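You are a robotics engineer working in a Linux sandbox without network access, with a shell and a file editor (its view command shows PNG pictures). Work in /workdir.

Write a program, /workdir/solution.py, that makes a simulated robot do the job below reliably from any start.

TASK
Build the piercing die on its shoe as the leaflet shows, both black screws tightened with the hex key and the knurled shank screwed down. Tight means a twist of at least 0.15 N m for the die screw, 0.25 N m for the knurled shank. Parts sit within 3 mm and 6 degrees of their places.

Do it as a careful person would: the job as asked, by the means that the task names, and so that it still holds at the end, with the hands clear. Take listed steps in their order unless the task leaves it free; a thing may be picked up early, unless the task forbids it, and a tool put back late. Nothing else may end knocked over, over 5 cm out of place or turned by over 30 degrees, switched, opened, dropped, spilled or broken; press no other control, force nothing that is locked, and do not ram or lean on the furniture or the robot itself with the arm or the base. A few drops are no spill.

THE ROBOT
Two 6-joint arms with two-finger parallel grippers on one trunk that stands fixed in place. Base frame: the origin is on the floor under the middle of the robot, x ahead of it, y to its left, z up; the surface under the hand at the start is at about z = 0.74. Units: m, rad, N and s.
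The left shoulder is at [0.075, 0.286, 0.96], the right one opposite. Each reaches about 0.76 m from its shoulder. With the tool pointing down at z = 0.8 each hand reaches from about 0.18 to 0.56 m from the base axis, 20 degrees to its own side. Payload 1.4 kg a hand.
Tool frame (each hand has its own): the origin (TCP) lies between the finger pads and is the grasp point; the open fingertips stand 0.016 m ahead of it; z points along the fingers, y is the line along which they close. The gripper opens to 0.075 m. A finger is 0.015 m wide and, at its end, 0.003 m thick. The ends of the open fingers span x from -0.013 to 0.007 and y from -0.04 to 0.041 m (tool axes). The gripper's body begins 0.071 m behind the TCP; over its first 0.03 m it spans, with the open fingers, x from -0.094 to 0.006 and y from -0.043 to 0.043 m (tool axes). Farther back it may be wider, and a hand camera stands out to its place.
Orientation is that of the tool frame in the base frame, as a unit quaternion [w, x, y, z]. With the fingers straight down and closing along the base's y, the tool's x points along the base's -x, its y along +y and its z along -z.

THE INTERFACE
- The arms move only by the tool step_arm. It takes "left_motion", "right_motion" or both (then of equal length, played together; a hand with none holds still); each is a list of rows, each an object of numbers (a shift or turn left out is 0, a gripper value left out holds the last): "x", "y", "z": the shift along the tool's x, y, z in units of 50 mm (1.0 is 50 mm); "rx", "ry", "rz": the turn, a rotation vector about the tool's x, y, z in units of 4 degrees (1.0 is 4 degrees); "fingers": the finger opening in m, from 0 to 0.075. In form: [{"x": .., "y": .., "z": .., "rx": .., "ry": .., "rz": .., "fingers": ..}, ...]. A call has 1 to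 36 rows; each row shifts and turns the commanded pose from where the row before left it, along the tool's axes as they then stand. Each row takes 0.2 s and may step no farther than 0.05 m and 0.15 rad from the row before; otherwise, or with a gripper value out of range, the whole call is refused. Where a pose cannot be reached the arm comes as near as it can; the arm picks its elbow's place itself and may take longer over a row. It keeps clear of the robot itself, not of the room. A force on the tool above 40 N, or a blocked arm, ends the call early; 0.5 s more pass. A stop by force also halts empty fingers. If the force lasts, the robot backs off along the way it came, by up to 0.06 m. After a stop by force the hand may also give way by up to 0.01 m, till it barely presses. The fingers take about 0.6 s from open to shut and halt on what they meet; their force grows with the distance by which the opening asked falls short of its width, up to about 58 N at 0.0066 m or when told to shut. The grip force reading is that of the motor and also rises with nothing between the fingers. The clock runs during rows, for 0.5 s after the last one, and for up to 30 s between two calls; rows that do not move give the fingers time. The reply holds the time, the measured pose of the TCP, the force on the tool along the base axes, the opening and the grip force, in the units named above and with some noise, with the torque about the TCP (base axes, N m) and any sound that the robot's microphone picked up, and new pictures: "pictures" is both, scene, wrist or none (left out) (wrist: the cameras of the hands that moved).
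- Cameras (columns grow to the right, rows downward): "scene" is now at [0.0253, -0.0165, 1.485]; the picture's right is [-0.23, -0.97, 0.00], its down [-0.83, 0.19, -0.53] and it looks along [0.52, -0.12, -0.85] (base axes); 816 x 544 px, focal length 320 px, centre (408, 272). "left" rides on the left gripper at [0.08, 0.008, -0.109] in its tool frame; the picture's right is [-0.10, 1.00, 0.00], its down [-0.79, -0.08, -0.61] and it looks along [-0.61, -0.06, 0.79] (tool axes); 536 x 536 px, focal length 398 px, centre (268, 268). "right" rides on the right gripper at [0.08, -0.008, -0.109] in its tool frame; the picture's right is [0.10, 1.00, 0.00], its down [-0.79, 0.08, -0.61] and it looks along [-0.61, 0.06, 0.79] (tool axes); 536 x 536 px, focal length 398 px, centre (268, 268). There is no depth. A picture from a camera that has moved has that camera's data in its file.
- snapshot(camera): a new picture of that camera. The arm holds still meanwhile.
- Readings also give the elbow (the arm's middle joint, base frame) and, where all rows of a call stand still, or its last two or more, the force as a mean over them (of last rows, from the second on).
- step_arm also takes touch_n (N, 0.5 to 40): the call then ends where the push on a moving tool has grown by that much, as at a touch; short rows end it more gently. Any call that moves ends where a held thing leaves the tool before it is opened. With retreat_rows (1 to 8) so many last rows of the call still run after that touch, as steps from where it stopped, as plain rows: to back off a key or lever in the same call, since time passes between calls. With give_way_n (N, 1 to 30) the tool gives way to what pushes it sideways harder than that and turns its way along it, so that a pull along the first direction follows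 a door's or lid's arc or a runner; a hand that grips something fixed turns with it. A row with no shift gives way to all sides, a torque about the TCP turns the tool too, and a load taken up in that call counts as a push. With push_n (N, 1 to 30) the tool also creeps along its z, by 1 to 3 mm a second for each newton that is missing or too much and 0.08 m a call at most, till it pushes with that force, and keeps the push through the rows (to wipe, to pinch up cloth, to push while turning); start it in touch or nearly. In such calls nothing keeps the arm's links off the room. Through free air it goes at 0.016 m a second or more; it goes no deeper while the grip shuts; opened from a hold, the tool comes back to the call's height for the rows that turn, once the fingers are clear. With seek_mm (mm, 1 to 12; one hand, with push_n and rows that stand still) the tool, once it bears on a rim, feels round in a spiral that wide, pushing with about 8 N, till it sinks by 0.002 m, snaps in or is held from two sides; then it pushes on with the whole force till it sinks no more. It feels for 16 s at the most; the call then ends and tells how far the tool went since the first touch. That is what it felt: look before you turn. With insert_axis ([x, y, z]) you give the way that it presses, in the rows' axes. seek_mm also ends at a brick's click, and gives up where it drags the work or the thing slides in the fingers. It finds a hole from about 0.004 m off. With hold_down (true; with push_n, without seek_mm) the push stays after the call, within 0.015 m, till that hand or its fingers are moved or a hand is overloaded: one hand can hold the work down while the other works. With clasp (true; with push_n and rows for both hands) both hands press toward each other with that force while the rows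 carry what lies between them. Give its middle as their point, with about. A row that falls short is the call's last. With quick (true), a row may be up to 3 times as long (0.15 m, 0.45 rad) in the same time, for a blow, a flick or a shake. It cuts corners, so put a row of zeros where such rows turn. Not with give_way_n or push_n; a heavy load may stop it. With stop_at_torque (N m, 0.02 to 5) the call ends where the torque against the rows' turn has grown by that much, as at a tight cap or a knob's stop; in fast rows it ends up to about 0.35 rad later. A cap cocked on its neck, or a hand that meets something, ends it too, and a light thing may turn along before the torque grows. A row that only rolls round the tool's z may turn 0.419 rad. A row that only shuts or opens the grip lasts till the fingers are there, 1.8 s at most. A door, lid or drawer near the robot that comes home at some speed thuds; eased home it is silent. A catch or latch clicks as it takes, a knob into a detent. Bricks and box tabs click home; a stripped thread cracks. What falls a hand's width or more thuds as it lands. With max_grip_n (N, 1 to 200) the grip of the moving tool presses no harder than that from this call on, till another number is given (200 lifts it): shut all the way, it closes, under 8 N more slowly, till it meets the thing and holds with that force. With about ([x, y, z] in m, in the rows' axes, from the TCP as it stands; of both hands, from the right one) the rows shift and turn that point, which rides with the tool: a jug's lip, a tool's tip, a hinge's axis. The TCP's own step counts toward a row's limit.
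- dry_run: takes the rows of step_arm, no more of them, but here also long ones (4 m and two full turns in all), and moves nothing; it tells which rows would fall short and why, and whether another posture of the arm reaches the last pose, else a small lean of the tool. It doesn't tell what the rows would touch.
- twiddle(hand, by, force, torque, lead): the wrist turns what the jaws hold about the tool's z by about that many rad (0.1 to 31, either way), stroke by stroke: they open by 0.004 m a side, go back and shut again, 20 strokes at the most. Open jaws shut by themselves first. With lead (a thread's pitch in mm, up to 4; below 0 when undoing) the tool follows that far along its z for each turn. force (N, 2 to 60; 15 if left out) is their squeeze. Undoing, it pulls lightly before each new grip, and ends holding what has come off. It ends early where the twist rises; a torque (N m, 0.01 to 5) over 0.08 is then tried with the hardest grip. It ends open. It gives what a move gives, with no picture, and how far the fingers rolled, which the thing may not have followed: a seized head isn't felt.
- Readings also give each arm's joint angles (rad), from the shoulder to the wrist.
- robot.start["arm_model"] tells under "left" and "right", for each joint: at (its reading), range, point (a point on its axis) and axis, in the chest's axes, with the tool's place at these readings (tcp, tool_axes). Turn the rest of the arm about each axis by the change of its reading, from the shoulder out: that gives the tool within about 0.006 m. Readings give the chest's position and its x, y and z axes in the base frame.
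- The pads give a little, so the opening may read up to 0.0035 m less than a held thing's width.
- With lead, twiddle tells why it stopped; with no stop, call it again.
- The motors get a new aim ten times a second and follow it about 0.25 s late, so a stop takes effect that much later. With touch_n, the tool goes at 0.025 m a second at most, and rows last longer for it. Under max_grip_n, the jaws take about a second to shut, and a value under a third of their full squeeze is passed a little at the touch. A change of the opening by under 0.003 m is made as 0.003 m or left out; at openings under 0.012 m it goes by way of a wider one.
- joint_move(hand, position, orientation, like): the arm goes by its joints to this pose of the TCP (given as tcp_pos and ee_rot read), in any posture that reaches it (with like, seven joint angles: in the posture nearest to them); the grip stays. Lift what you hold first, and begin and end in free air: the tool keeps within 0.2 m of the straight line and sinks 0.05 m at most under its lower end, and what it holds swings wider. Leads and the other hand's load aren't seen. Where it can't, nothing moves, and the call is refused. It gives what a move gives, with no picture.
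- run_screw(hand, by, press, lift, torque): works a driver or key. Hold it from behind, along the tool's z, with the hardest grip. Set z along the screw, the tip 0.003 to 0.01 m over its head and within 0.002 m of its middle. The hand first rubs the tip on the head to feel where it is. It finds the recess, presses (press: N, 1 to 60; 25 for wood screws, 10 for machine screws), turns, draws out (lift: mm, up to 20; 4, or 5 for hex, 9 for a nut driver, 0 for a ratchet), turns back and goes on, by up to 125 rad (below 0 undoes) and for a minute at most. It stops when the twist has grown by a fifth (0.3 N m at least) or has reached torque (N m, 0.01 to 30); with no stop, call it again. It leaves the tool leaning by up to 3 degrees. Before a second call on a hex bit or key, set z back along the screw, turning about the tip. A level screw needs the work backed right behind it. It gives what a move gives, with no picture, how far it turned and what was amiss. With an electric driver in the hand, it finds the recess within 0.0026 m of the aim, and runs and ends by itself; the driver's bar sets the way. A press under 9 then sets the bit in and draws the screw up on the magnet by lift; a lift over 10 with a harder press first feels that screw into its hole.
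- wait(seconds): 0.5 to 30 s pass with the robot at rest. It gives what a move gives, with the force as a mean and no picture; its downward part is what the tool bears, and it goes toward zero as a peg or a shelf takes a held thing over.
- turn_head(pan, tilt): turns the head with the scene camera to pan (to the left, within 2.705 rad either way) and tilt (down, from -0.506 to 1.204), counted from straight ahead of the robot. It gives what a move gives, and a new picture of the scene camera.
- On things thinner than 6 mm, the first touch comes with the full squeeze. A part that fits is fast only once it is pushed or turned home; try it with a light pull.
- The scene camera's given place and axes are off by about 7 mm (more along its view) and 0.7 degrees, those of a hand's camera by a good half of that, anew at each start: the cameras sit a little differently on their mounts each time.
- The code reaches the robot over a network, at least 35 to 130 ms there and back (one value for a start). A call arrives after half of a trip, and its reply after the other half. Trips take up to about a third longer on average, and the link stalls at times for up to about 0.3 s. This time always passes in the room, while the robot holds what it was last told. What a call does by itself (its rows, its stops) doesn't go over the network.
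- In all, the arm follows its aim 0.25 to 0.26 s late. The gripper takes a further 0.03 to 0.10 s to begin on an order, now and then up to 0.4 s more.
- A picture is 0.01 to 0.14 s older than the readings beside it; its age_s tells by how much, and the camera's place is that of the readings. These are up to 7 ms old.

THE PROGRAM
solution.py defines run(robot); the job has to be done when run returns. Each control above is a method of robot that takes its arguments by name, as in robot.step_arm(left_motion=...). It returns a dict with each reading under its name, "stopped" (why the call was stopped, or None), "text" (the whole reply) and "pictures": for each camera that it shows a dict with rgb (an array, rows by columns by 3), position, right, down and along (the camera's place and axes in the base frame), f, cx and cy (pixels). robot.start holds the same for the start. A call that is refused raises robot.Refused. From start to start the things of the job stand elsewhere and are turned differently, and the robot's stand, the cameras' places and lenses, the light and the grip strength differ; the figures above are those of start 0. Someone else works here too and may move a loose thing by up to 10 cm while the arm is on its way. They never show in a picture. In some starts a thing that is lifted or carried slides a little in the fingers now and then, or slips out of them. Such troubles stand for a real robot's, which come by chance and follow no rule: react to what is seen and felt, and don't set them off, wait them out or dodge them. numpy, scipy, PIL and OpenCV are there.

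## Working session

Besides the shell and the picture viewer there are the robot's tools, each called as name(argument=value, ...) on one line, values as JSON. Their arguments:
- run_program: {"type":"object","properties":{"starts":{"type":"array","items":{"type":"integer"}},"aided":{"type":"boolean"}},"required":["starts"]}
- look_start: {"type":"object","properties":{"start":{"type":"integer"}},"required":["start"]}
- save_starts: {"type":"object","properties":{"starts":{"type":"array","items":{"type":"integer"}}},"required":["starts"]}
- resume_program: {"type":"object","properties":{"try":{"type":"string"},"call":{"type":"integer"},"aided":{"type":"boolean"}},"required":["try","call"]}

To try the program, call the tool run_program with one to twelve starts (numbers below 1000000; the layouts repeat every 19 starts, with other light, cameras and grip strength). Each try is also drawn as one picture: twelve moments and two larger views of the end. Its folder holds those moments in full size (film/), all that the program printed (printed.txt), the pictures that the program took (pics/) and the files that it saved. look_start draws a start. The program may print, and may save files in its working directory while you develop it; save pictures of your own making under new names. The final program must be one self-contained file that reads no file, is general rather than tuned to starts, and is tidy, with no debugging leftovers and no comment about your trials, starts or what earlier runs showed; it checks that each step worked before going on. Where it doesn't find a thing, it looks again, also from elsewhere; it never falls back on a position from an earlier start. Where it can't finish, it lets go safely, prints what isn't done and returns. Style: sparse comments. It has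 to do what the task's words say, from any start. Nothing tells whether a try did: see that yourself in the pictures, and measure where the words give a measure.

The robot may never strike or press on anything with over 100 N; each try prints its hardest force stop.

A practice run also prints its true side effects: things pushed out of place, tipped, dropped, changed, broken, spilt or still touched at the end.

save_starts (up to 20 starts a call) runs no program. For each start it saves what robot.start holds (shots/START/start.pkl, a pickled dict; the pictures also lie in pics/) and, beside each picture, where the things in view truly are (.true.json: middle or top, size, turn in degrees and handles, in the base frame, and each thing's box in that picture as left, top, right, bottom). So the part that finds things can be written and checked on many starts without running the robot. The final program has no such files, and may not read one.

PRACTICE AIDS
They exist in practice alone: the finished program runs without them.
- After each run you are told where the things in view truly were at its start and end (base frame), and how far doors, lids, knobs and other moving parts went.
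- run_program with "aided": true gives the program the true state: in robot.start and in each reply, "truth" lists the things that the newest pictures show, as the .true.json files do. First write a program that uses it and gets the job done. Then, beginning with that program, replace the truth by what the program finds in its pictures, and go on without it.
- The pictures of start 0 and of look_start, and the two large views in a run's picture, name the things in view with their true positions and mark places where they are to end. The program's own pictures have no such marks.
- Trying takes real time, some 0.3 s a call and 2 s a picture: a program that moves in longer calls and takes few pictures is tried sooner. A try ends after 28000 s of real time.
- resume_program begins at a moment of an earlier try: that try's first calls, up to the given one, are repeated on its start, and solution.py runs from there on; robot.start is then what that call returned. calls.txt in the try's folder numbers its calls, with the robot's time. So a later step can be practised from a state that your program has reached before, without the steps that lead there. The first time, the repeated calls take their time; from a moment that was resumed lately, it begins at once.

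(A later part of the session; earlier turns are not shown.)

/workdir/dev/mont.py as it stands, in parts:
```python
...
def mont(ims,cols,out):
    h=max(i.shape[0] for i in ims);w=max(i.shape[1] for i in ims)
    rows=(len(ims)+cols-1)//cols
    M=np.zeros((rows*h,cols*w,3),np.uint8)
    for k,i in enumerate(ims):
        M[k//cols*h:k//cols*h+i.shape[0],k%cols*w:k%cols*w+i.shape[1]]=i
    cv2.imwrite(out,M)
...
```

run_program(starts=[143,144,145,146,147,148,149,150])

```text
start 143: the program ran to its end; ended at 2248 s after 1768 calls; force stops 0; side effects: none; picture: runs/073_start143/film.png
truly, at the start (base frame, m): guide pillar middle [0.543, 0.22, 0.801], turned -90.0 degrees; dowel pin middle [0.587, -0.014, 0.757], turned -38.0 degrees; die button middle [0.43, -0.002, 0.752], turned 83.0 degrees; guide bush middle [0.374, -0.194, 0.753], turned -37.0 degrees; punch middle [0.368, -0.016, 0.764], turned 57.0 degrees; guide pillar middle [0.543, 0.17, 0.801], turned -90.0 degrees; dowel pin middle [0.521, 0.28, 0.745], turned 91.0 degrees; die button middle [0.406, -0.114, 0.752], turned 1.0 degrees; die spring middle [0.428, -0.058, 0.765], turned 76.0 degrees; punch middle [0.556, 0.062, 0.764], turned 72.0 degrees; die block middle [0.523, -0.293, 0.748], turned -118.0 degrees; punch plate middle [0.394, -0.373, 0.749], turned 59.0 degrees; die screw middle [0.587, 0.175, 0.745], turned 67.0 degrees; knurled shank middle [0.631, 0.066, 0.759], turned 138.0 degrees; red hex key middle [0.618, -0.49, 0.805], turned -90.0 degrees
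truly, at the end (base frame, m): guide pillar middle [0.432, 0.095, 0.801], turned -121.0 degrees; die button middle [0.508, -0.098, 0.778], turned -128.0 degrees; die spring middle [0.738, -0.426, 0.765], turned 32.0 degrees; guide bush middle [0.374, -0.194, 0.753], turned -37.0 degrees; punch middle [0.368, -0.016, 0.764], turned 57.0 degrees; guide pillar middle [0.543, 0.17, 0.801], turned -90.0 degrees; die button middle [0.507, -0.123, 0.778], turned -171.0 degrees; die spring middle [0.428, -0.058, 0.765], turned 76.0 degrees; guide bush middle [0.627, -0.362, 0.753], turned -163.0 degrees; punch middle [0.556, 0.062, 0.764], turned 72.0 degrees; die block middle [0.508, -0.11, 0.773], turned -90.0 degrees; punch plate middle [0.394, -0.373, 0.749], turned 59.0 degrees; knurled shank middle [0.631, 0.066, 0.759], turned 138.0 degrees
Mishap: the screw slipped out of the fingers.
Mishap: the key has slipped in the fingers.
Mishap: the key has slipped in the fingers.
Mishap: the key is not where it was.
Stopped: no key is to be seen.
Not done: tighten the screws; put the key back; fit a pillar; fit a pillar; fit a spring; fit a spring; fit a plate; fit a bush; fit a bush; fit a punch; fit a punch; fit a shank; screw the shank down; leave the key in its stand.

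start 144: the program ran to its end; ended at 3016 s after 2388 calls; force stops 0; side effects: none; picture: runs/073_start144/film.png
truly, at the start (base frame, m): guide pillar middle [0.493, 0.02, 0.801], turned -90.0 degrees; dowel pin middle [0.47, -0.145, 0.745], turned 91.0 degrees; die button middle [0.592, -0.227, 0.752], turned -157.0 degrees; die spring middle [0.593, -0.31, 0.765], turned -51.0 degrees; guide bush middle [0.563, -0.41, 0.753], turned 141.0 degrees; punch middle [0.268, -0.139, 0.764], turned -49.0 degrees; guide pillar middle [0.493, -0.03, 0.801], turned -90.0 degrees; dowel pin middle [0.273, 0.0, 0.757], turned 141.0 degrees; die button middle [0.393, -0.187, 0.752], turned 148.0 degrees; die spring middle [0.371, -0.68, 0.765], turned -109.0 degrees; guide bush middle [0.343, -0.433, 0.753], turned -73.0 degrees; punch middle [0.297, -0.04, 0.764], turned 120.0 degrees; die block middle [0.565, -0.508, 0.748], turned 109.0 degrees; punch plate middle [0.391, -0.557, 0.749], turned 34.0 degrees; die screw middle [0.33, -0.108, 0.745], turned -119.0 degrees; die screw middle [0.548, -0.163, 0.745], turned 70.0 degrees
truly, at the end (base frame, m): guide pillar middle [0.458, -0.252, 0.8], turned -165.0 degrees; dowel pin middle [0.476, -0.287, 0.762], turned -145.0 degrees; die button middle [0.458, -0.297, 0.778], turned 172.0 degrees; die spring middle [0.459, -0.252, 0.79], turned -97.0 degrees; guide bush middle [0.458, -0.252, 0.829], turned 5.0 degrees; punch middle [0.457, -0.298, 0.819], turned -7.0 degrees; guide pillar middle [0.457, -0.368, 0.8], turned -167.0 degrees; dowel pin middle [0.44, -0.333, 0.762], turned 50.0 degrees; die button middle [0.458, -0.322, 0.778], turned 60.0 degrees; die spring middle [0.457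, -0.368, 0.79], turned -111.0 degrees; guide bush middle [0.457, -0.368, 0.829], turned -45.0 degrees; punch middle [0.457, -0.323, 0.819], turned 12.0 degrees; die block middle [0.458, -0.309, 0.773], turned 90.0 degrees; punch plate middle [0.457, -0.31, 0.824], turned -90.0 degrees; die screw middle [0.44, -0.287, 0.774], turned 97.0 degrees; knurled shank middle [0.457, -0.31, 0.859], turned -168.0 degrees
Mishap: the key has slipped in the fingers.
The die is built.

start 145: the program ran to its end; ended at 2791 s after 2079 calls; force stops 0; side effects: none; picture: runs/073_start145/film.png
truly, at the start (base frame, m): guide pillar middle [0.543, 0.27, 0.801], turned -90.0 degrees; dowel pin middle [0.369, 0.284, 0.757], turned 172.0 degrees; die button middle [0.412, 0.364, 0.752], turned 144.0 degrees; die spring middle [0.547, -0.357, 0.765], turned 126.0 degrees; guide bush middle [0.677, -0.346, 0.753], turned 128.0 degrees; punch middle [0.627, 0.233, 0.764], turned -68.0 degrees; guide pillar middle [0.543, 0.22, 0.801], turned -90.0 degrees; dowel pin middle [0.614, 0.283, 0.757], turned 108.0 degrees; die button middle [0.371, -0.137, 0.752], turned 150.0 degrees; die spring middle [0.392, -0.313, 0.765], turned -86.0 degrees; guide bush middle [0.699, -0.479, 0.753], turned -1.0 degrees; punch middle [0.352, -0.037, 0.764], turned -54.0 degrees; die block middle [0.453, -0.449, 0.748], turned 5.0 degrees; punch plate middle [0.502, -0.255, 0.749], turned 0.0 degrees; die screw middle [0.336, 0.058, 0.745], turned 155.0 degrees; die screw middle [0.633, 0.038, 0.745], turned -33.0 degrees
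truly, at the end (base frame, m): guide pillar middle [0.507, -0.002, 0.8], turned -136.0 degrees; die spring middle [0.508, -0.001, 0.79], turned 139.0 degrees; guide bush middle [0.508, -0.118, 0.829], turned -158.0 degrees; guide pillar middle [0.508, -0.118, 0.8], turned 179.0 degrees; die spring middle [0.507, -0.118, 0.79], turned -150.0 degrees; guide bush middle [0.507, -0.002, 0.829], turned 55.0 degrees; die block middle [0.508, -0.06, 0.773], turned 90.0 degrees; punch plate middle [0.507, -0.06, 0.824], turned 91.0 degrees; knurled shank middle [0.507, -0.06, 0.859], turned 155.0 degrees
Mishap: the button is not where it was.
Mishap: the key has slipped in the fingers.
The die is built.

start 146: the program ran to its end; ended at 2726 s after 1980 calls; force stops 0; side effects: none; picture: runs/073_start146/film.png
truly, at the start (base frame, m): guide pillar middle [0.543, 0.37, 0.801], turned -90.0 degrees; dowel pin middle [0.65, 0.235, 0.757], turned 108.0 degrees; die button middle [0.631, 0.06, 0.752], turned -134.0 degrees; die spring middle [0.399, -0.391, 0.765], turned -151.0 degrees; guide bush middle [0.613, -0.055, 0.753], turned -33.0 degrees; punch middle [0.408, 0.469, 0.764], turned 22.0 degrees; guide pillar middle [0.543, 0.32, 0.801], turned -90.0 degrees; dowel pin middle [0.473, 0.464, 0.757], turned -170.0 degrees; die button middle [0.352, 0.273, 0.752], turned -38.0 degrees; die spring middle [0.399, -0.07, 0.765], turned -2.0 degrees; guide bush middle [0.512, -0.21, 0.753], turned -127.0 degrees; punch middle [0.627, 0.446, 0.764], turned -30.0 degrees; die block middle [0.608, -0.148, 0.748], turned -24.0 degrees; punch plate middle [0.406, -0.187, 0.749], turned 58.0 degrees; die screw middle [0.328, 0.063, 0.745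], turned -149.0 degrees; die screw middle [0.576, 0.16, 0.745], turned -127.0 degrees
truly, at the end (base frame, m): guide pillar middle [0.509, 0.098, 0.8], turned -169.0 degrees; die spring middle [0.508, -0.018, 0.79], turned -167.0 degrees; guide bush middle [0.509, 0.099, 0.829], turned -23.0 degrees; guide pillar middle [0.508, -0.018, 0.8], turned -124.0 degrees; die spring middle [0.509, 0.098, 0.79], turned 30.0 degrees; guide bush middle [0.509, -0.018, 0.829], turned -144.0 degrees; punch middle [0.509, 0.053, 0.819], turned -90.0 degrees; die block middle [0.508, 0.04, 0.773], turned 90.0 degrees; punch plate middle [0.509, 0.041, 0.824], turned 90.0 degrees; knurled shank middle [0.509, 0.041, 0.859], turned -179.0 degrees
Mishap: the key has slipped in the fingers.
Mishap: the key has slipped in the fingers.
The die is built.

start 147: the program ran to its end; ended at 2684 s after 1985 calls; force stops 0; side effects: none; picture: runs/073_start147/film.png
truly, at the start (base frame, m): guide pillar middle [0.443, 0.17, 0.801], turned -90.0 degrees; die button middle [0.258, 0.131, 0.752], turned 148.0 degrees; die spring middle [0.34, -0.191, 0.765], turned -119.0 degrees; guide bush middle [0.466, -0.301, 0.753], turned 22.0 degrees; punch middle [0.571, -0.11, 0.764], turned 5.0 degrees; guide pillar middle [0.443, 0.12, 0.801], turned -90.0 degrees; die button middle [0.52, -0.074, 0.752], turned 7.0 degrees; die spring middle [0.551, -0.441, 0.765], turned -32.0 degrees; punch middle [0.463, -0.207, 0.764], turned 54.0 degrees; die block middle [0.439, -0.429, 0.748], turned -80.0 degrees; punch plate middle [0.28, -0.313, 0.749], turned -83.0 degrees; die screw middle [0.302, -0.113, 0.745], turned -164.0 degrees; die screw middle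 [0.572, -0.029, 0.745], turned 126.0 degrees; knurled shank middle [0.287, -0.052, 0.759], turned -122.0 degrees; red hex key middle [0.518, -0.54, 0.805], turned -90.0 degrees
truly, at the end (base frame, m): guide pillar middle [0.408, -0.102, 0.8], turned -89.0 degrees; die spring middle [0.407, -0.218, 0.79], turned -150.0 degrees; guide bush middle [0.407, -0.218, 0.829], turned -157.0 degrees; punch middle [0.407, -0.147, 0.819], turned 71.0 degrees; guide pillar middle [0.407, -0.218, 0.8], turned -179.0 degrees; dowel pin middle [0.426, -0.137, 0.763], turned -122.0 degrees; die spring middle [0.408, -0.102, 0.79], turned 29.0 degrees; guide bush middle [0.408, -0.102, 0.829], turned 156.0 degrees; punch middle [0.407, -0.172, 0.819], turned 73.0 degrees; die block middle [0.408, -0.16, 0.773], turned 89.0 degrees; punch plate middle [0.407, -0.16, 0.824], turned 90.0 degrees; die screw middle [0.39, -0.137, 0.774], turned 159.0 degrees; die screw middle [0.426, -0.183, 0.774], turned 96.0 degrees; knurled shank middle [0.407, -0.16, 0.859], turned 169.0 degrees; red hex key middle [0.517, -0.541, 0.805], turned -84.0 degrees
The die is built.

start 148: the program ran to its end; ended at 2596 s after 1961 calls; force stops 0; side effects: none; picture: runs/073_start148/film.png
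truly, at the start (base frame, m): guide pillar middle [0.543, 0.27, 0.801], turned -90.0 degrees; dowel pin middle [0.371, 0.314, 0.757], turned 158.0 degrees; die button middle [0.404, 0.007, 0.752], turned 119.0 degrees; die spring middle [0.631, -0.034, 0.765], turned -179.0 degrees; guide bush middle [0.424, -0.252, 0.753], turned -18.0 degrees; punch middle [0.343, -0.008, 0.764], turned -137.0 degrees; guide pillar middle [0.543, 0.22, 0.801], turned -90.0 degrees; dowel pin middle [0.527, 0.084, 0.757], turned 80.0 degrees; die button middle [0.623, 0.106, 0.752], turned -47.0 degrees; guide bush middle [0.429, -0.449, 0.753], turned 80.0 degrees; punch middle [0.644, -0.139, 0.764], turned -98.0 degrees; die block middle [0.633, -0.287, 0.748], turned -122.0 degrees; punch plate middle [0.346, -0.195, 0.749], turned 101.0 degrees; die screw middle [0.458, 0.35, 0.745], turned 125.0 degrees; die screw middle [0.362, 0.263, 0.745], turned -179.0 degrees; knurled shank middle [0.618, -0.072, 0.758], turned -79.0 degrees
truly, at the end (base frame, m): guide pillar middle [0.508, -0.002, 0.8], turned -76.0 degrees; dowel pin middle [0.526, -0.037, 0.762], turned -155.0 degrees; die button middle [0.508, -0.073, 0.778], turned 88.0 degrees; die spring middle [0.508, -0.001, 0.79], turned -165.0 degrees; guide bush middle [0.507, -0.001, 0.829], turned 38.0 degrees; punch middle [0.507, -0.072, 0.819], turned -138.0 degrees; guide pillar middle [0.507, -0.118, 0.8], turned -169.0 degrees; dowel pin middle [0.49, -0.083, 0.763], turned 35.0 degrees; die button middle [0.508, -0.048, 0.778], turned -91.0 degrees; die spring middle [0.507, -0.118, 0.79], turned 59.0 degrees; guide bush middle [0.507, -0.117, 0.829], turned 171.0 degrees; punch middle [0.507, -0.047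, 0.819], turned -68.0 degrees; die block middle [0.508, -0.06, 0.773], turned -89.0 degrees; punch plate middle [0.507, -0.059, 0.824], turned 90.0 degrees; die screw middle [0.49, -0.037, 0.774], turned -75.0 degrees; die screw middle [0.526, -0.083, 0.774], turned 147.0 degrees
Mishap: the key has slipped in the fingers.
The die is built.

start 149: the program ran to its end; ended at 2828 s after 1929 calls; force stops 0; side effects: none; picture: runs/073_start149/film.png
truly, at the start (base frame, m): guide pillar middle [0.393, 0.52, 0.801], turned -90.0 degrees; dowel pin middle [0.289, 0.346, 0.757], turned 101.0 degrees; die button middle [0.442, 0.257, 0.752], turned 6.0 degrees; die spring middle [0.498, 0.075, 0.765], turned -119.0 degrees; guide bush middle [0.407, -0.101, 0.753], turned -162.0 degrees; punch middle [0.506, 0.312, 0.764], turned 8.0 degrees; guide pillar middle [0.393, 0.47, 0.801], turned -90.0 degrees; dowel pin middle [0.199, 0.597, 0.757], turned -177.0 degrees; die button middle [0.247, 0.655, 0.752], turned 79.0 degrees; die spring middle [0.34, -0.136, 0.765], turned 28.0 degrees; guide bush middle [0.402, -0.034, 0.753], turned -63.0 degrees; punch middle [0.431, 0.518, 0.764], turned 52.0 degrees; die block middle [0.481, 0.16, 0.748], turned 54.0 degrees; punch plate middle [0.246, 0.025, 0.749], turned -158.0 degrees; die screw middle [0.511, 0.491, 0.745], turned 150.0 degrees; die screw middle [0.415, 0.356, 0.745], turned -21.0 degrees
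truly, at the end (base frame, m): guide pillar middle [0.358, 0.248, 0.8], turned 44.0 degrees; die spring middle [0.357, 0.132, 0.79], turned 47.0 degrees; guide bush middle [0.358, 0.248, 0.829], turned -128.0 degrees; guide pillar middle [0.357, 0.132, 0.8], turned -148.0 degrees; die spring middle [0.359, 0.248, 0.79], turned -1.0 degrees; guide bush middle [0.356, 0.132, 0.829], turned -51.0 degrees; die block middle [0.358, 0.19, 0.773], turned -90.0 degrees; punch plate middle [0.357, 0.19, 0.824], turned 89.0 degrees; die screw middle [0.34, 0.213, 0.774], turned 99.0 degrees; knurled shank middle [0.357, 0.19, 0.859], turned -162.0 degrees
Mishap: the button slipped out of the fingers.
Mishap: the key has slipped in the fingers.
Mishap: the spring is not where it was.
The die is built.

start 150: the program ran to its end; ended at 2072 s after 1555 calls; force stops 0; side effects: none; picture: runs/073_start150/film.png
truly, at the start (base frame, m): guide pillar middle [0.443, 0.32, 0.801], turned -90.0 degrees; dowel pin middle [0.485, 0.111, 0.757], turned -111.0 degrees; die button middle [0.286, 0.103, 0.752], turned -28.0 degrees; die spring middle [0.463, -0.236, 0.765], turned 155.0 degrees; guide bush middle [0.48, -0.153, 0.753], turned -156.0 degrees; punch middle [0.516, 0.076, 0.764], turned -36.0 degrees; guide pillar middle [0.443, 0.27, 0.801], turned -90.0 degrees; dowel pin middle [0.497, 0.407, 0.757], turned 25.0 degrees; die button middle [0.498, -0.104, 0.752], turned 169.0 degrees; die spring middle [0.352, -0.351, 0.765], turned 60.0 degrees; guide bush middle [0.6, -0.342, 0.753], turned 10.0 degrees; punch middle [0.605, 0.302, 0.764], turned -117.0 degrees; die block middle [0.296, 0.037, 0.748], turned 175.0 degrees; punch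 plate middle [0.288, -0.123, 0.749], turned -88.0 degrees; die screw middle [0.22, 0.09, 0.745], turned -163.0 degrees; die screw middle [0.336, 0.109, 0.745], turned -66.0 degrees
truly, at the end (base frame, m): guide pillar middle [0.407, 0.048, 0.8], turned -122.0 degrees; die spring middle [0.407, -0.068, 0.79], turned -171.0 degrees; guide bush middle [0.407, -0.067, 0.83], turned 39.0 degrees; guide pillar middle [0.407, -0.067, 0.8], turned -79.0 degrees; die spring middle [0.408, 0.049, 0.79], turned 29.0 degrees; guide bush middle [0.407, 0.049, 0.829], turned 67.0 degrees; punch middle [0.407, 0.003, 0.819], turned 147.0 degrees; die block middle [0.408, -0.009, 0.773], turned -90.0 degrees; punch plate middle [0.406, -0.009, 0.824], turned -90.0 degrees; knurled shank middle [0.406, -0.009, 0.859], turned 27.0 degrees
The die is built.
```

View /workdir/runs/073_start143/film.png

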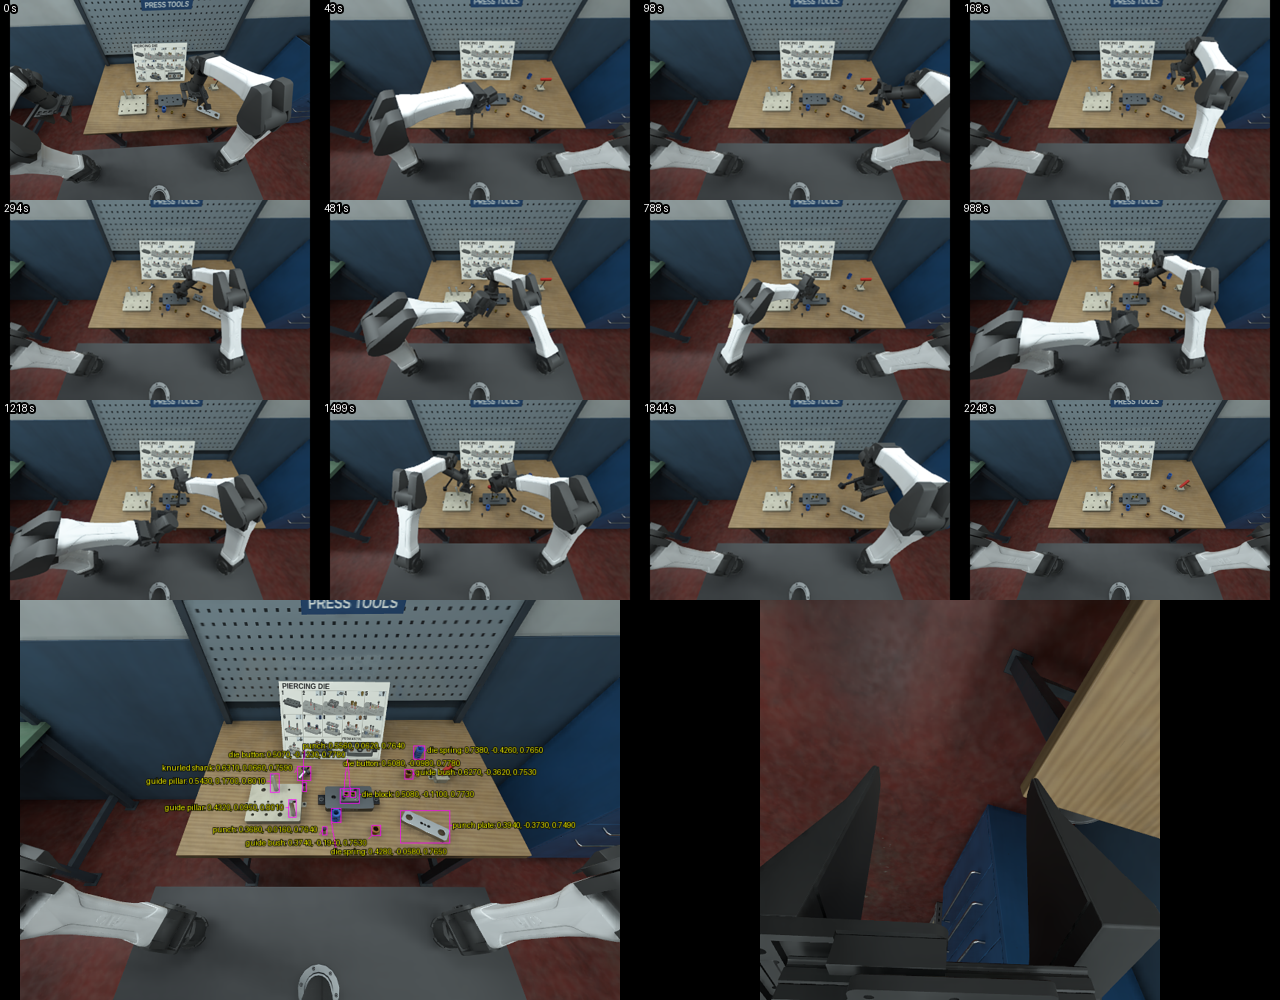

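```bash
cd /workdir; ls runs/073_start143; ls runs/073_start143/pics | wc -l; ls runs/073_start143/pics | grep png | tail -260 | tr '\n' ' '; head -5 runs/073_start143/calls.txt; cat dev/mont.py
```

```text
calls.txt
film
film.png
pics
printed.txt
solution.py
728
1404_right.png 1407_right.png 1411_right.png 1415_right.png 1418_right.png 1421_right.png 1426_right.png 1429_right.png 1433_right.png 1437_right.png 143_right.png 1440_right.png 1443_right.png 1446_right.png 1449_right.png 1452_right.png 1455_right.png 1458_right.png 1462_right.png 1466_right.png 146_right.png 1470_right.png 1474_right.png 1479_right.png 1482_right.png 1486_right.png 1489_right.png 1493_right.png 1497_right.png 149_right.png 1501_right.png 1504_right.png 1507_right.png 1511_right.png 1515_right.png 1518_right.png 1521_right.png 1524_right.png 1531_left.png 1534_left.png 1537_left.png 153_right.png 1540_left.png 1544_left.png 1547_left.png 1550_left.png 1554_left.png 1557_left.png 1560_left.png 1563_left.png 1566_left.png 1569_left.png 1572_left.png 1575_left.png 157_right.png 1580_right.png 1583_right.png 1586_right.png 1590_right.png 1594_right.png 1597_right.png 1601_right.png 1605_right.png 1609_right.png 160_right.png 1612_right.png 1615_right.png 1618_right.png 1622_right.png 1625_right.png 1628_right.png 1632_right.png 1635_right.png 1639_right.png 1643_right.png 1647_right.png 164_right.png 1650_right.png 1653_right.png 1658_right.png 1663_left.png 1666_left.png 1670_left.png 1674_left.png 1677_left.png 1680_left.png 1684_left.png 1688_left.png 168_right.png 1692_left.png 1696_left.png 1699_left.png 1702_left.png 1706_left.png 1710_right.png 1713_right.png 1717_right.png 1720_right.png 1724_right.png 1727_right.png 172_right.png 1731_right.png 1734_right.png 1737_right.png 1741_right.png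 1745_right.png 1749_right.png 1753_right.png 1757_right.png 1761_right.png 1764_right.png 1768_right.png 1771_right.png 1775_right.png 1778_right.png 177_right.png 1781_right.png 1784_right.png 1787_right.png 1793_left.png 1797_left.png 1801_left.png 1804_left.png 1807_left.png 180_right.png 1810_left.png 1814_left.png 1817_left.png 1821_left.png 1824_left.png 1827_left.png 1830_left.png 1833_left.png 183_right.png 187_right.png 194_left.png 197_left.png 200_left.png 206_left.png 210_left.png 214_left.png 218_left.png 222_left.png 226_left.png 229_left.png 232_left.png 239_right.png 250_right.png 253_left.png 267_right.png 269_left.png 276_left.png 279_left.png 290_left.png 303_right.png 307_right.png 318_right.png 322_left.png 326_left.png 341_right.png 343_left.png 346_left.png 352_right.png 362_right.png 366_left.png 377_right.png 379_left.png 384_right.png 396_right.png 400_left.png 410_right.png 412_left.png 417_right.png 419_left.png 424_right.png 435_right.png 439_left.png 448_right.png 450_left.png 455_right.png 457_left.png 463_left.png 467_left.png 476_left.png 483_right.png 488_right.png 493_left.png 497_left.png 501_left.png 505_left.png 508_left.png 511_left.png 514_left.png 517_left.png 521_left.png 525_left.png 537_left.png 547_left.png 558_left.png 561_right.png 573_left.png 575_right.png 583_left.png 592_left.png 596_left.png 600_right.png 613_left.png 615_right.png 622_left.png 632_left.png 635_left.png 647_left.png 659_left.png 662_right.png 676_left.png 678_right.png 683_right.png 686_right.png 698_right.png 701_left.png 705_left.png 709_right.png 711_left.png 715_left.png 718_right.png 720_left.png 725_left.png 728_right.png 730_left.png 733_left.png 747_right.png 749_left.png 752_left.png 771_right.png 773_left.png 776_left.png 803_right.png 805_left.png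 808_left.png 837_right.png 839_left.png 842_left.png 856_right.png 858_left.png 861_left.png 888_right.png 890_left.png 893_left.png 913_right.png 915_left.png 919_left.png 941_right.png 943_left.png 947_left.png 964_right.png 966_left.png 970_left.png 992_right.png 994_left.png 997_left.png 1 2.6 s step_arm
2 5.5 s step_arm
3 6.2 s joint_move
4 7.3 s turn_head
5 12.5 s step_arm
import sys,cv2,numpy as np
def mont(ims,cols,out):
    h=max(i.shape[0] for i in ims);w=max(i.shape[1] for i in ims)
    rows=(len(ims)+cols-1)//cols
    M=np.zeros((rows*h,cols*w,3),np.uint8)
    for k,i in enumerate(ims):
        M[k//cols*h:k//cols*h+i.shape[0],k%cols*w:k%cols*w+i.shape[1]]=i
    cv2.imwrite(out,M)
if __name__=='__main__':
    mont([cv2.imread(f) for f in sys.argv[3:]],int(sys.argv[2]),sys.argv[1])
```

```bash
cd /workdir; ls runs/073_start143/pics | grep png | sort -n | awk -F_ '$1>1000 && $1<1460' | tr '\n' ' '; echo; sed -n 1020,1330p runs/073_start143/calls.txt | awk '{printf "%s:%s ",$1,substr($4,1,4)}'; cat runs/073_start143/pics/1404_right.json
```

```text
1024_right.png 1026_left.png 1029_left.png 1056_right.png 1058_left.png 1061_left.png 1084_right.png 1086_left.png 1089_left.png 1115_right.png 1117_left.png 1121_left.png 1150_right.png 1153_left.png 1156_left.png 1159_right.png 1161_left.png 1166_left.png 1169_right.png 1171_left.png 1174_left.png 1177_right.png 1179_left.png 1184_left.png 1202_right.png 1204_left.png 1207_left.png 1221_right.png 1223_left.png 1227_left.png 1232_right.png 1236_left.png 1240_left.png 1250_right.png 1252_left.png 1256_left.png 1267_right.png 1271_right.png 1274_right.png 1285_right.png 1289_left.png 1292_left.png 1297_right.png 1300_left.png 1304_left.png 1313_right.png 1315_left.png 1319_left.png 1329_right.png 1333_right.png 1337_right.png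 1341_right.png 1344_right.png 1348_right.png 1352_right.png 1357_right.png 1360_right.png 1364_right.png 1368_right.png 1372_right.png 1375_right.png 1379_right.png 1383_right.png 1387_right.png 1390_right.png 1393_right.png 1396_right.png 1399_right.png 1404_right.png 1407_right.png 1411_right.png 1415_right.png 1418_right.png 1421_right.png 1426_right.png 1429_right.png 1433_right.png 1437_right.png 1440_right.png 1443_right.png 1446_right.png 1449_right.png 1452_right.png 1455_right.png 1458_right.png 
1020:step 1021:step 1022:step 1023:step 1024:step 1025:step 1026:snap 1027:step 1028:snap 1029:step 1030:step 1031:snap 1032:step 1033:step 1034:step 1035:step 1036:step 1037:step 1038:step 1039:step 1040:step 1041:step 1042:step 1043:step 1044:step 1045:step 1046:step 1047:step 1048:step 1049:step 1050:step 1051:step 1052:step 1053:step 1054:step 1055:step 1056:step 1057:snap 1058:step 1059:snap 1060:step 1061:join 1062:step 1063:snap 1064:step 1065:step 1066:step 1067:step 1068:step 1069:step 1070:step 1071:step 1072:step 1073:step 1074:step 1075:step 1076:step 1077:step 1078:step 1079:step 1080:step 1081:step 1082:wait 1083:step 1084:step 1085:step 1086:step 1087:step 1088:join 1089:step 1090:step 1091:snap 1092:step 1093:step 1094:snap 1095:step 1096:step 1097:snap 1098:step 1099:step 1100:snap 1101:step 1102:snap 1103:step 1104:join 1105:step 1106:step 1107:snap 1108:step 1109:step 1110:snap 1111:step 1112:snap 1113:step 1114:step 1115:snap 1116:step 1117:step 1118:snap 1119:step 1120:snap 1121:step 1122:join 1123:step 1124:step 1125:snap 1126:step 1127:step 1128:step 1129:step 1130:step 1131:step 1132:step 1133:step 1134:step 1135:step 1136:step 1137:step 1138:step 1139:step 1140:step 1141:step 1142:snap 1143:step 1144:snap 1145:step 1146:step 1147:snap 1148:step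 1149:step 1150:step 1151:step 1152:step 1153:step 1154:step 1155:step 1156:step 1157:step 1158:step 1159:step 1160:step 1161:snap 1162:step 1163:snap 1164:step 1165:join 1166:step 1167:snap 1168:step 1169:step 1170:join 1171:step 1172:snap 1173:step 1174:join 1175:step 1176:snap 1177:step 1178:join 1179:step 1180:snap 1181:step 1182:step 1183:step 1184:step 1185:step 1186:step 1187:step 1188:step 1189:step 1190:snap 1191:step 1192:snap 1193:step 1194:step 1195:step 1196:snap 1197:step 1198:step 1199:step 1200:step 1201:step 1202:step 1203:join 1204:step 1205:step 1206:snap 1207:step 1208:join 1209:step 1210:snap 1211:step 1212:step 1213:snap 1214:step 1215:step 1216:step 1217:step 1218:step 1219:step 1220:step 1221:step 1222:join 1223:step 1224:snap 1225:step 1226:join 1227:step 1228:snap 1229:step 1230:step 1231:snap 1232:step 1233:step 1234:step 1235:step 1236:snap 1237:step 1238:step 1239:snap 1240:step 1241:step 1242:step 1243:snap 1244:step 1245:step 1246:step 1247:step 1248:step 1249:step 1250:step 1251:step 1252:snap 1253:step 1254:snap 1255:step 1256:join 1257:step 1258:snap 1259:step 1260:step 1261:step 1262:step 1263:step 1264:join 1265:step 1266:step 1267:snap 1268:step 1269:step 1270:step 1271:snap 1272:step 1273:step 1274:step 1275:snap 1276:step 1277:join 1278:step 1279:snap 1280:step 1281:step 1282:snap 1283:step 1284:step 1285:step 1286:snap 1287:step 1288:step 1289:step 1290:snap 1291:step 1292:join 1293:step 1294:step 1295:snap 1296:step 1297:step 1298:snap 1299:step 1300:step 1301:step 1302:snap 1303:step 1304:join 1305:step 1306:snap 1307:step 1308:join 1309:step 1310:snap 1311:step 1312:step 1313:snap 1314:step 1315:join 1316:step 1317:snap 1318:step 1319:join 1320:step 1321:snap 1322:step 1323:join 1324:step 1325:snap 1326:step 1327:step 1328:snap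 1329:step 1330:step {"position": [0.4201, -0.5451, 0.947], "right": [0.3751, 0.9268, -0.0166], "down": [0.3251, -0.1147, 0.9387], "along": [0.8681, -0.3575, -0.3443], "f": 397.9, "cx": 268.0, "cy": 268.0, "age_s": 0.042}
```

```bash
cd /workdir; cat > dev/pm.py <<'E'
import sys,glob,cv2,numpy as np
from mont import mont
run,lo,hi=sys.argv[1],int(sys.argv[2]),int(sys.argv[3]);cols=int(sys.argv[4]) if len(sys.argv)>4 else 4
fs=sorted(((int(f.split('/')[-1].split('_')[0]),f) for f in glob.glob(f'/workdir/runs/{run}/pics/*.png')))
ims=[]
for n,f in fs:
    if lo<=n<=hi:
        im=cv2.imread(f)[:420];im=cv2.resize(im,(400,313),interpolation=cv2.INTER_AREA);cv2.putText(im,f.split('/')[-1],(4,16),0,.5,(0,255,255),1);ims.append(im)
mont(ims,cols,'/workdir/v/a.png')
E
cd dev; python pm.py 073_start143 1202 1333 5
```

```text
(no output)
```

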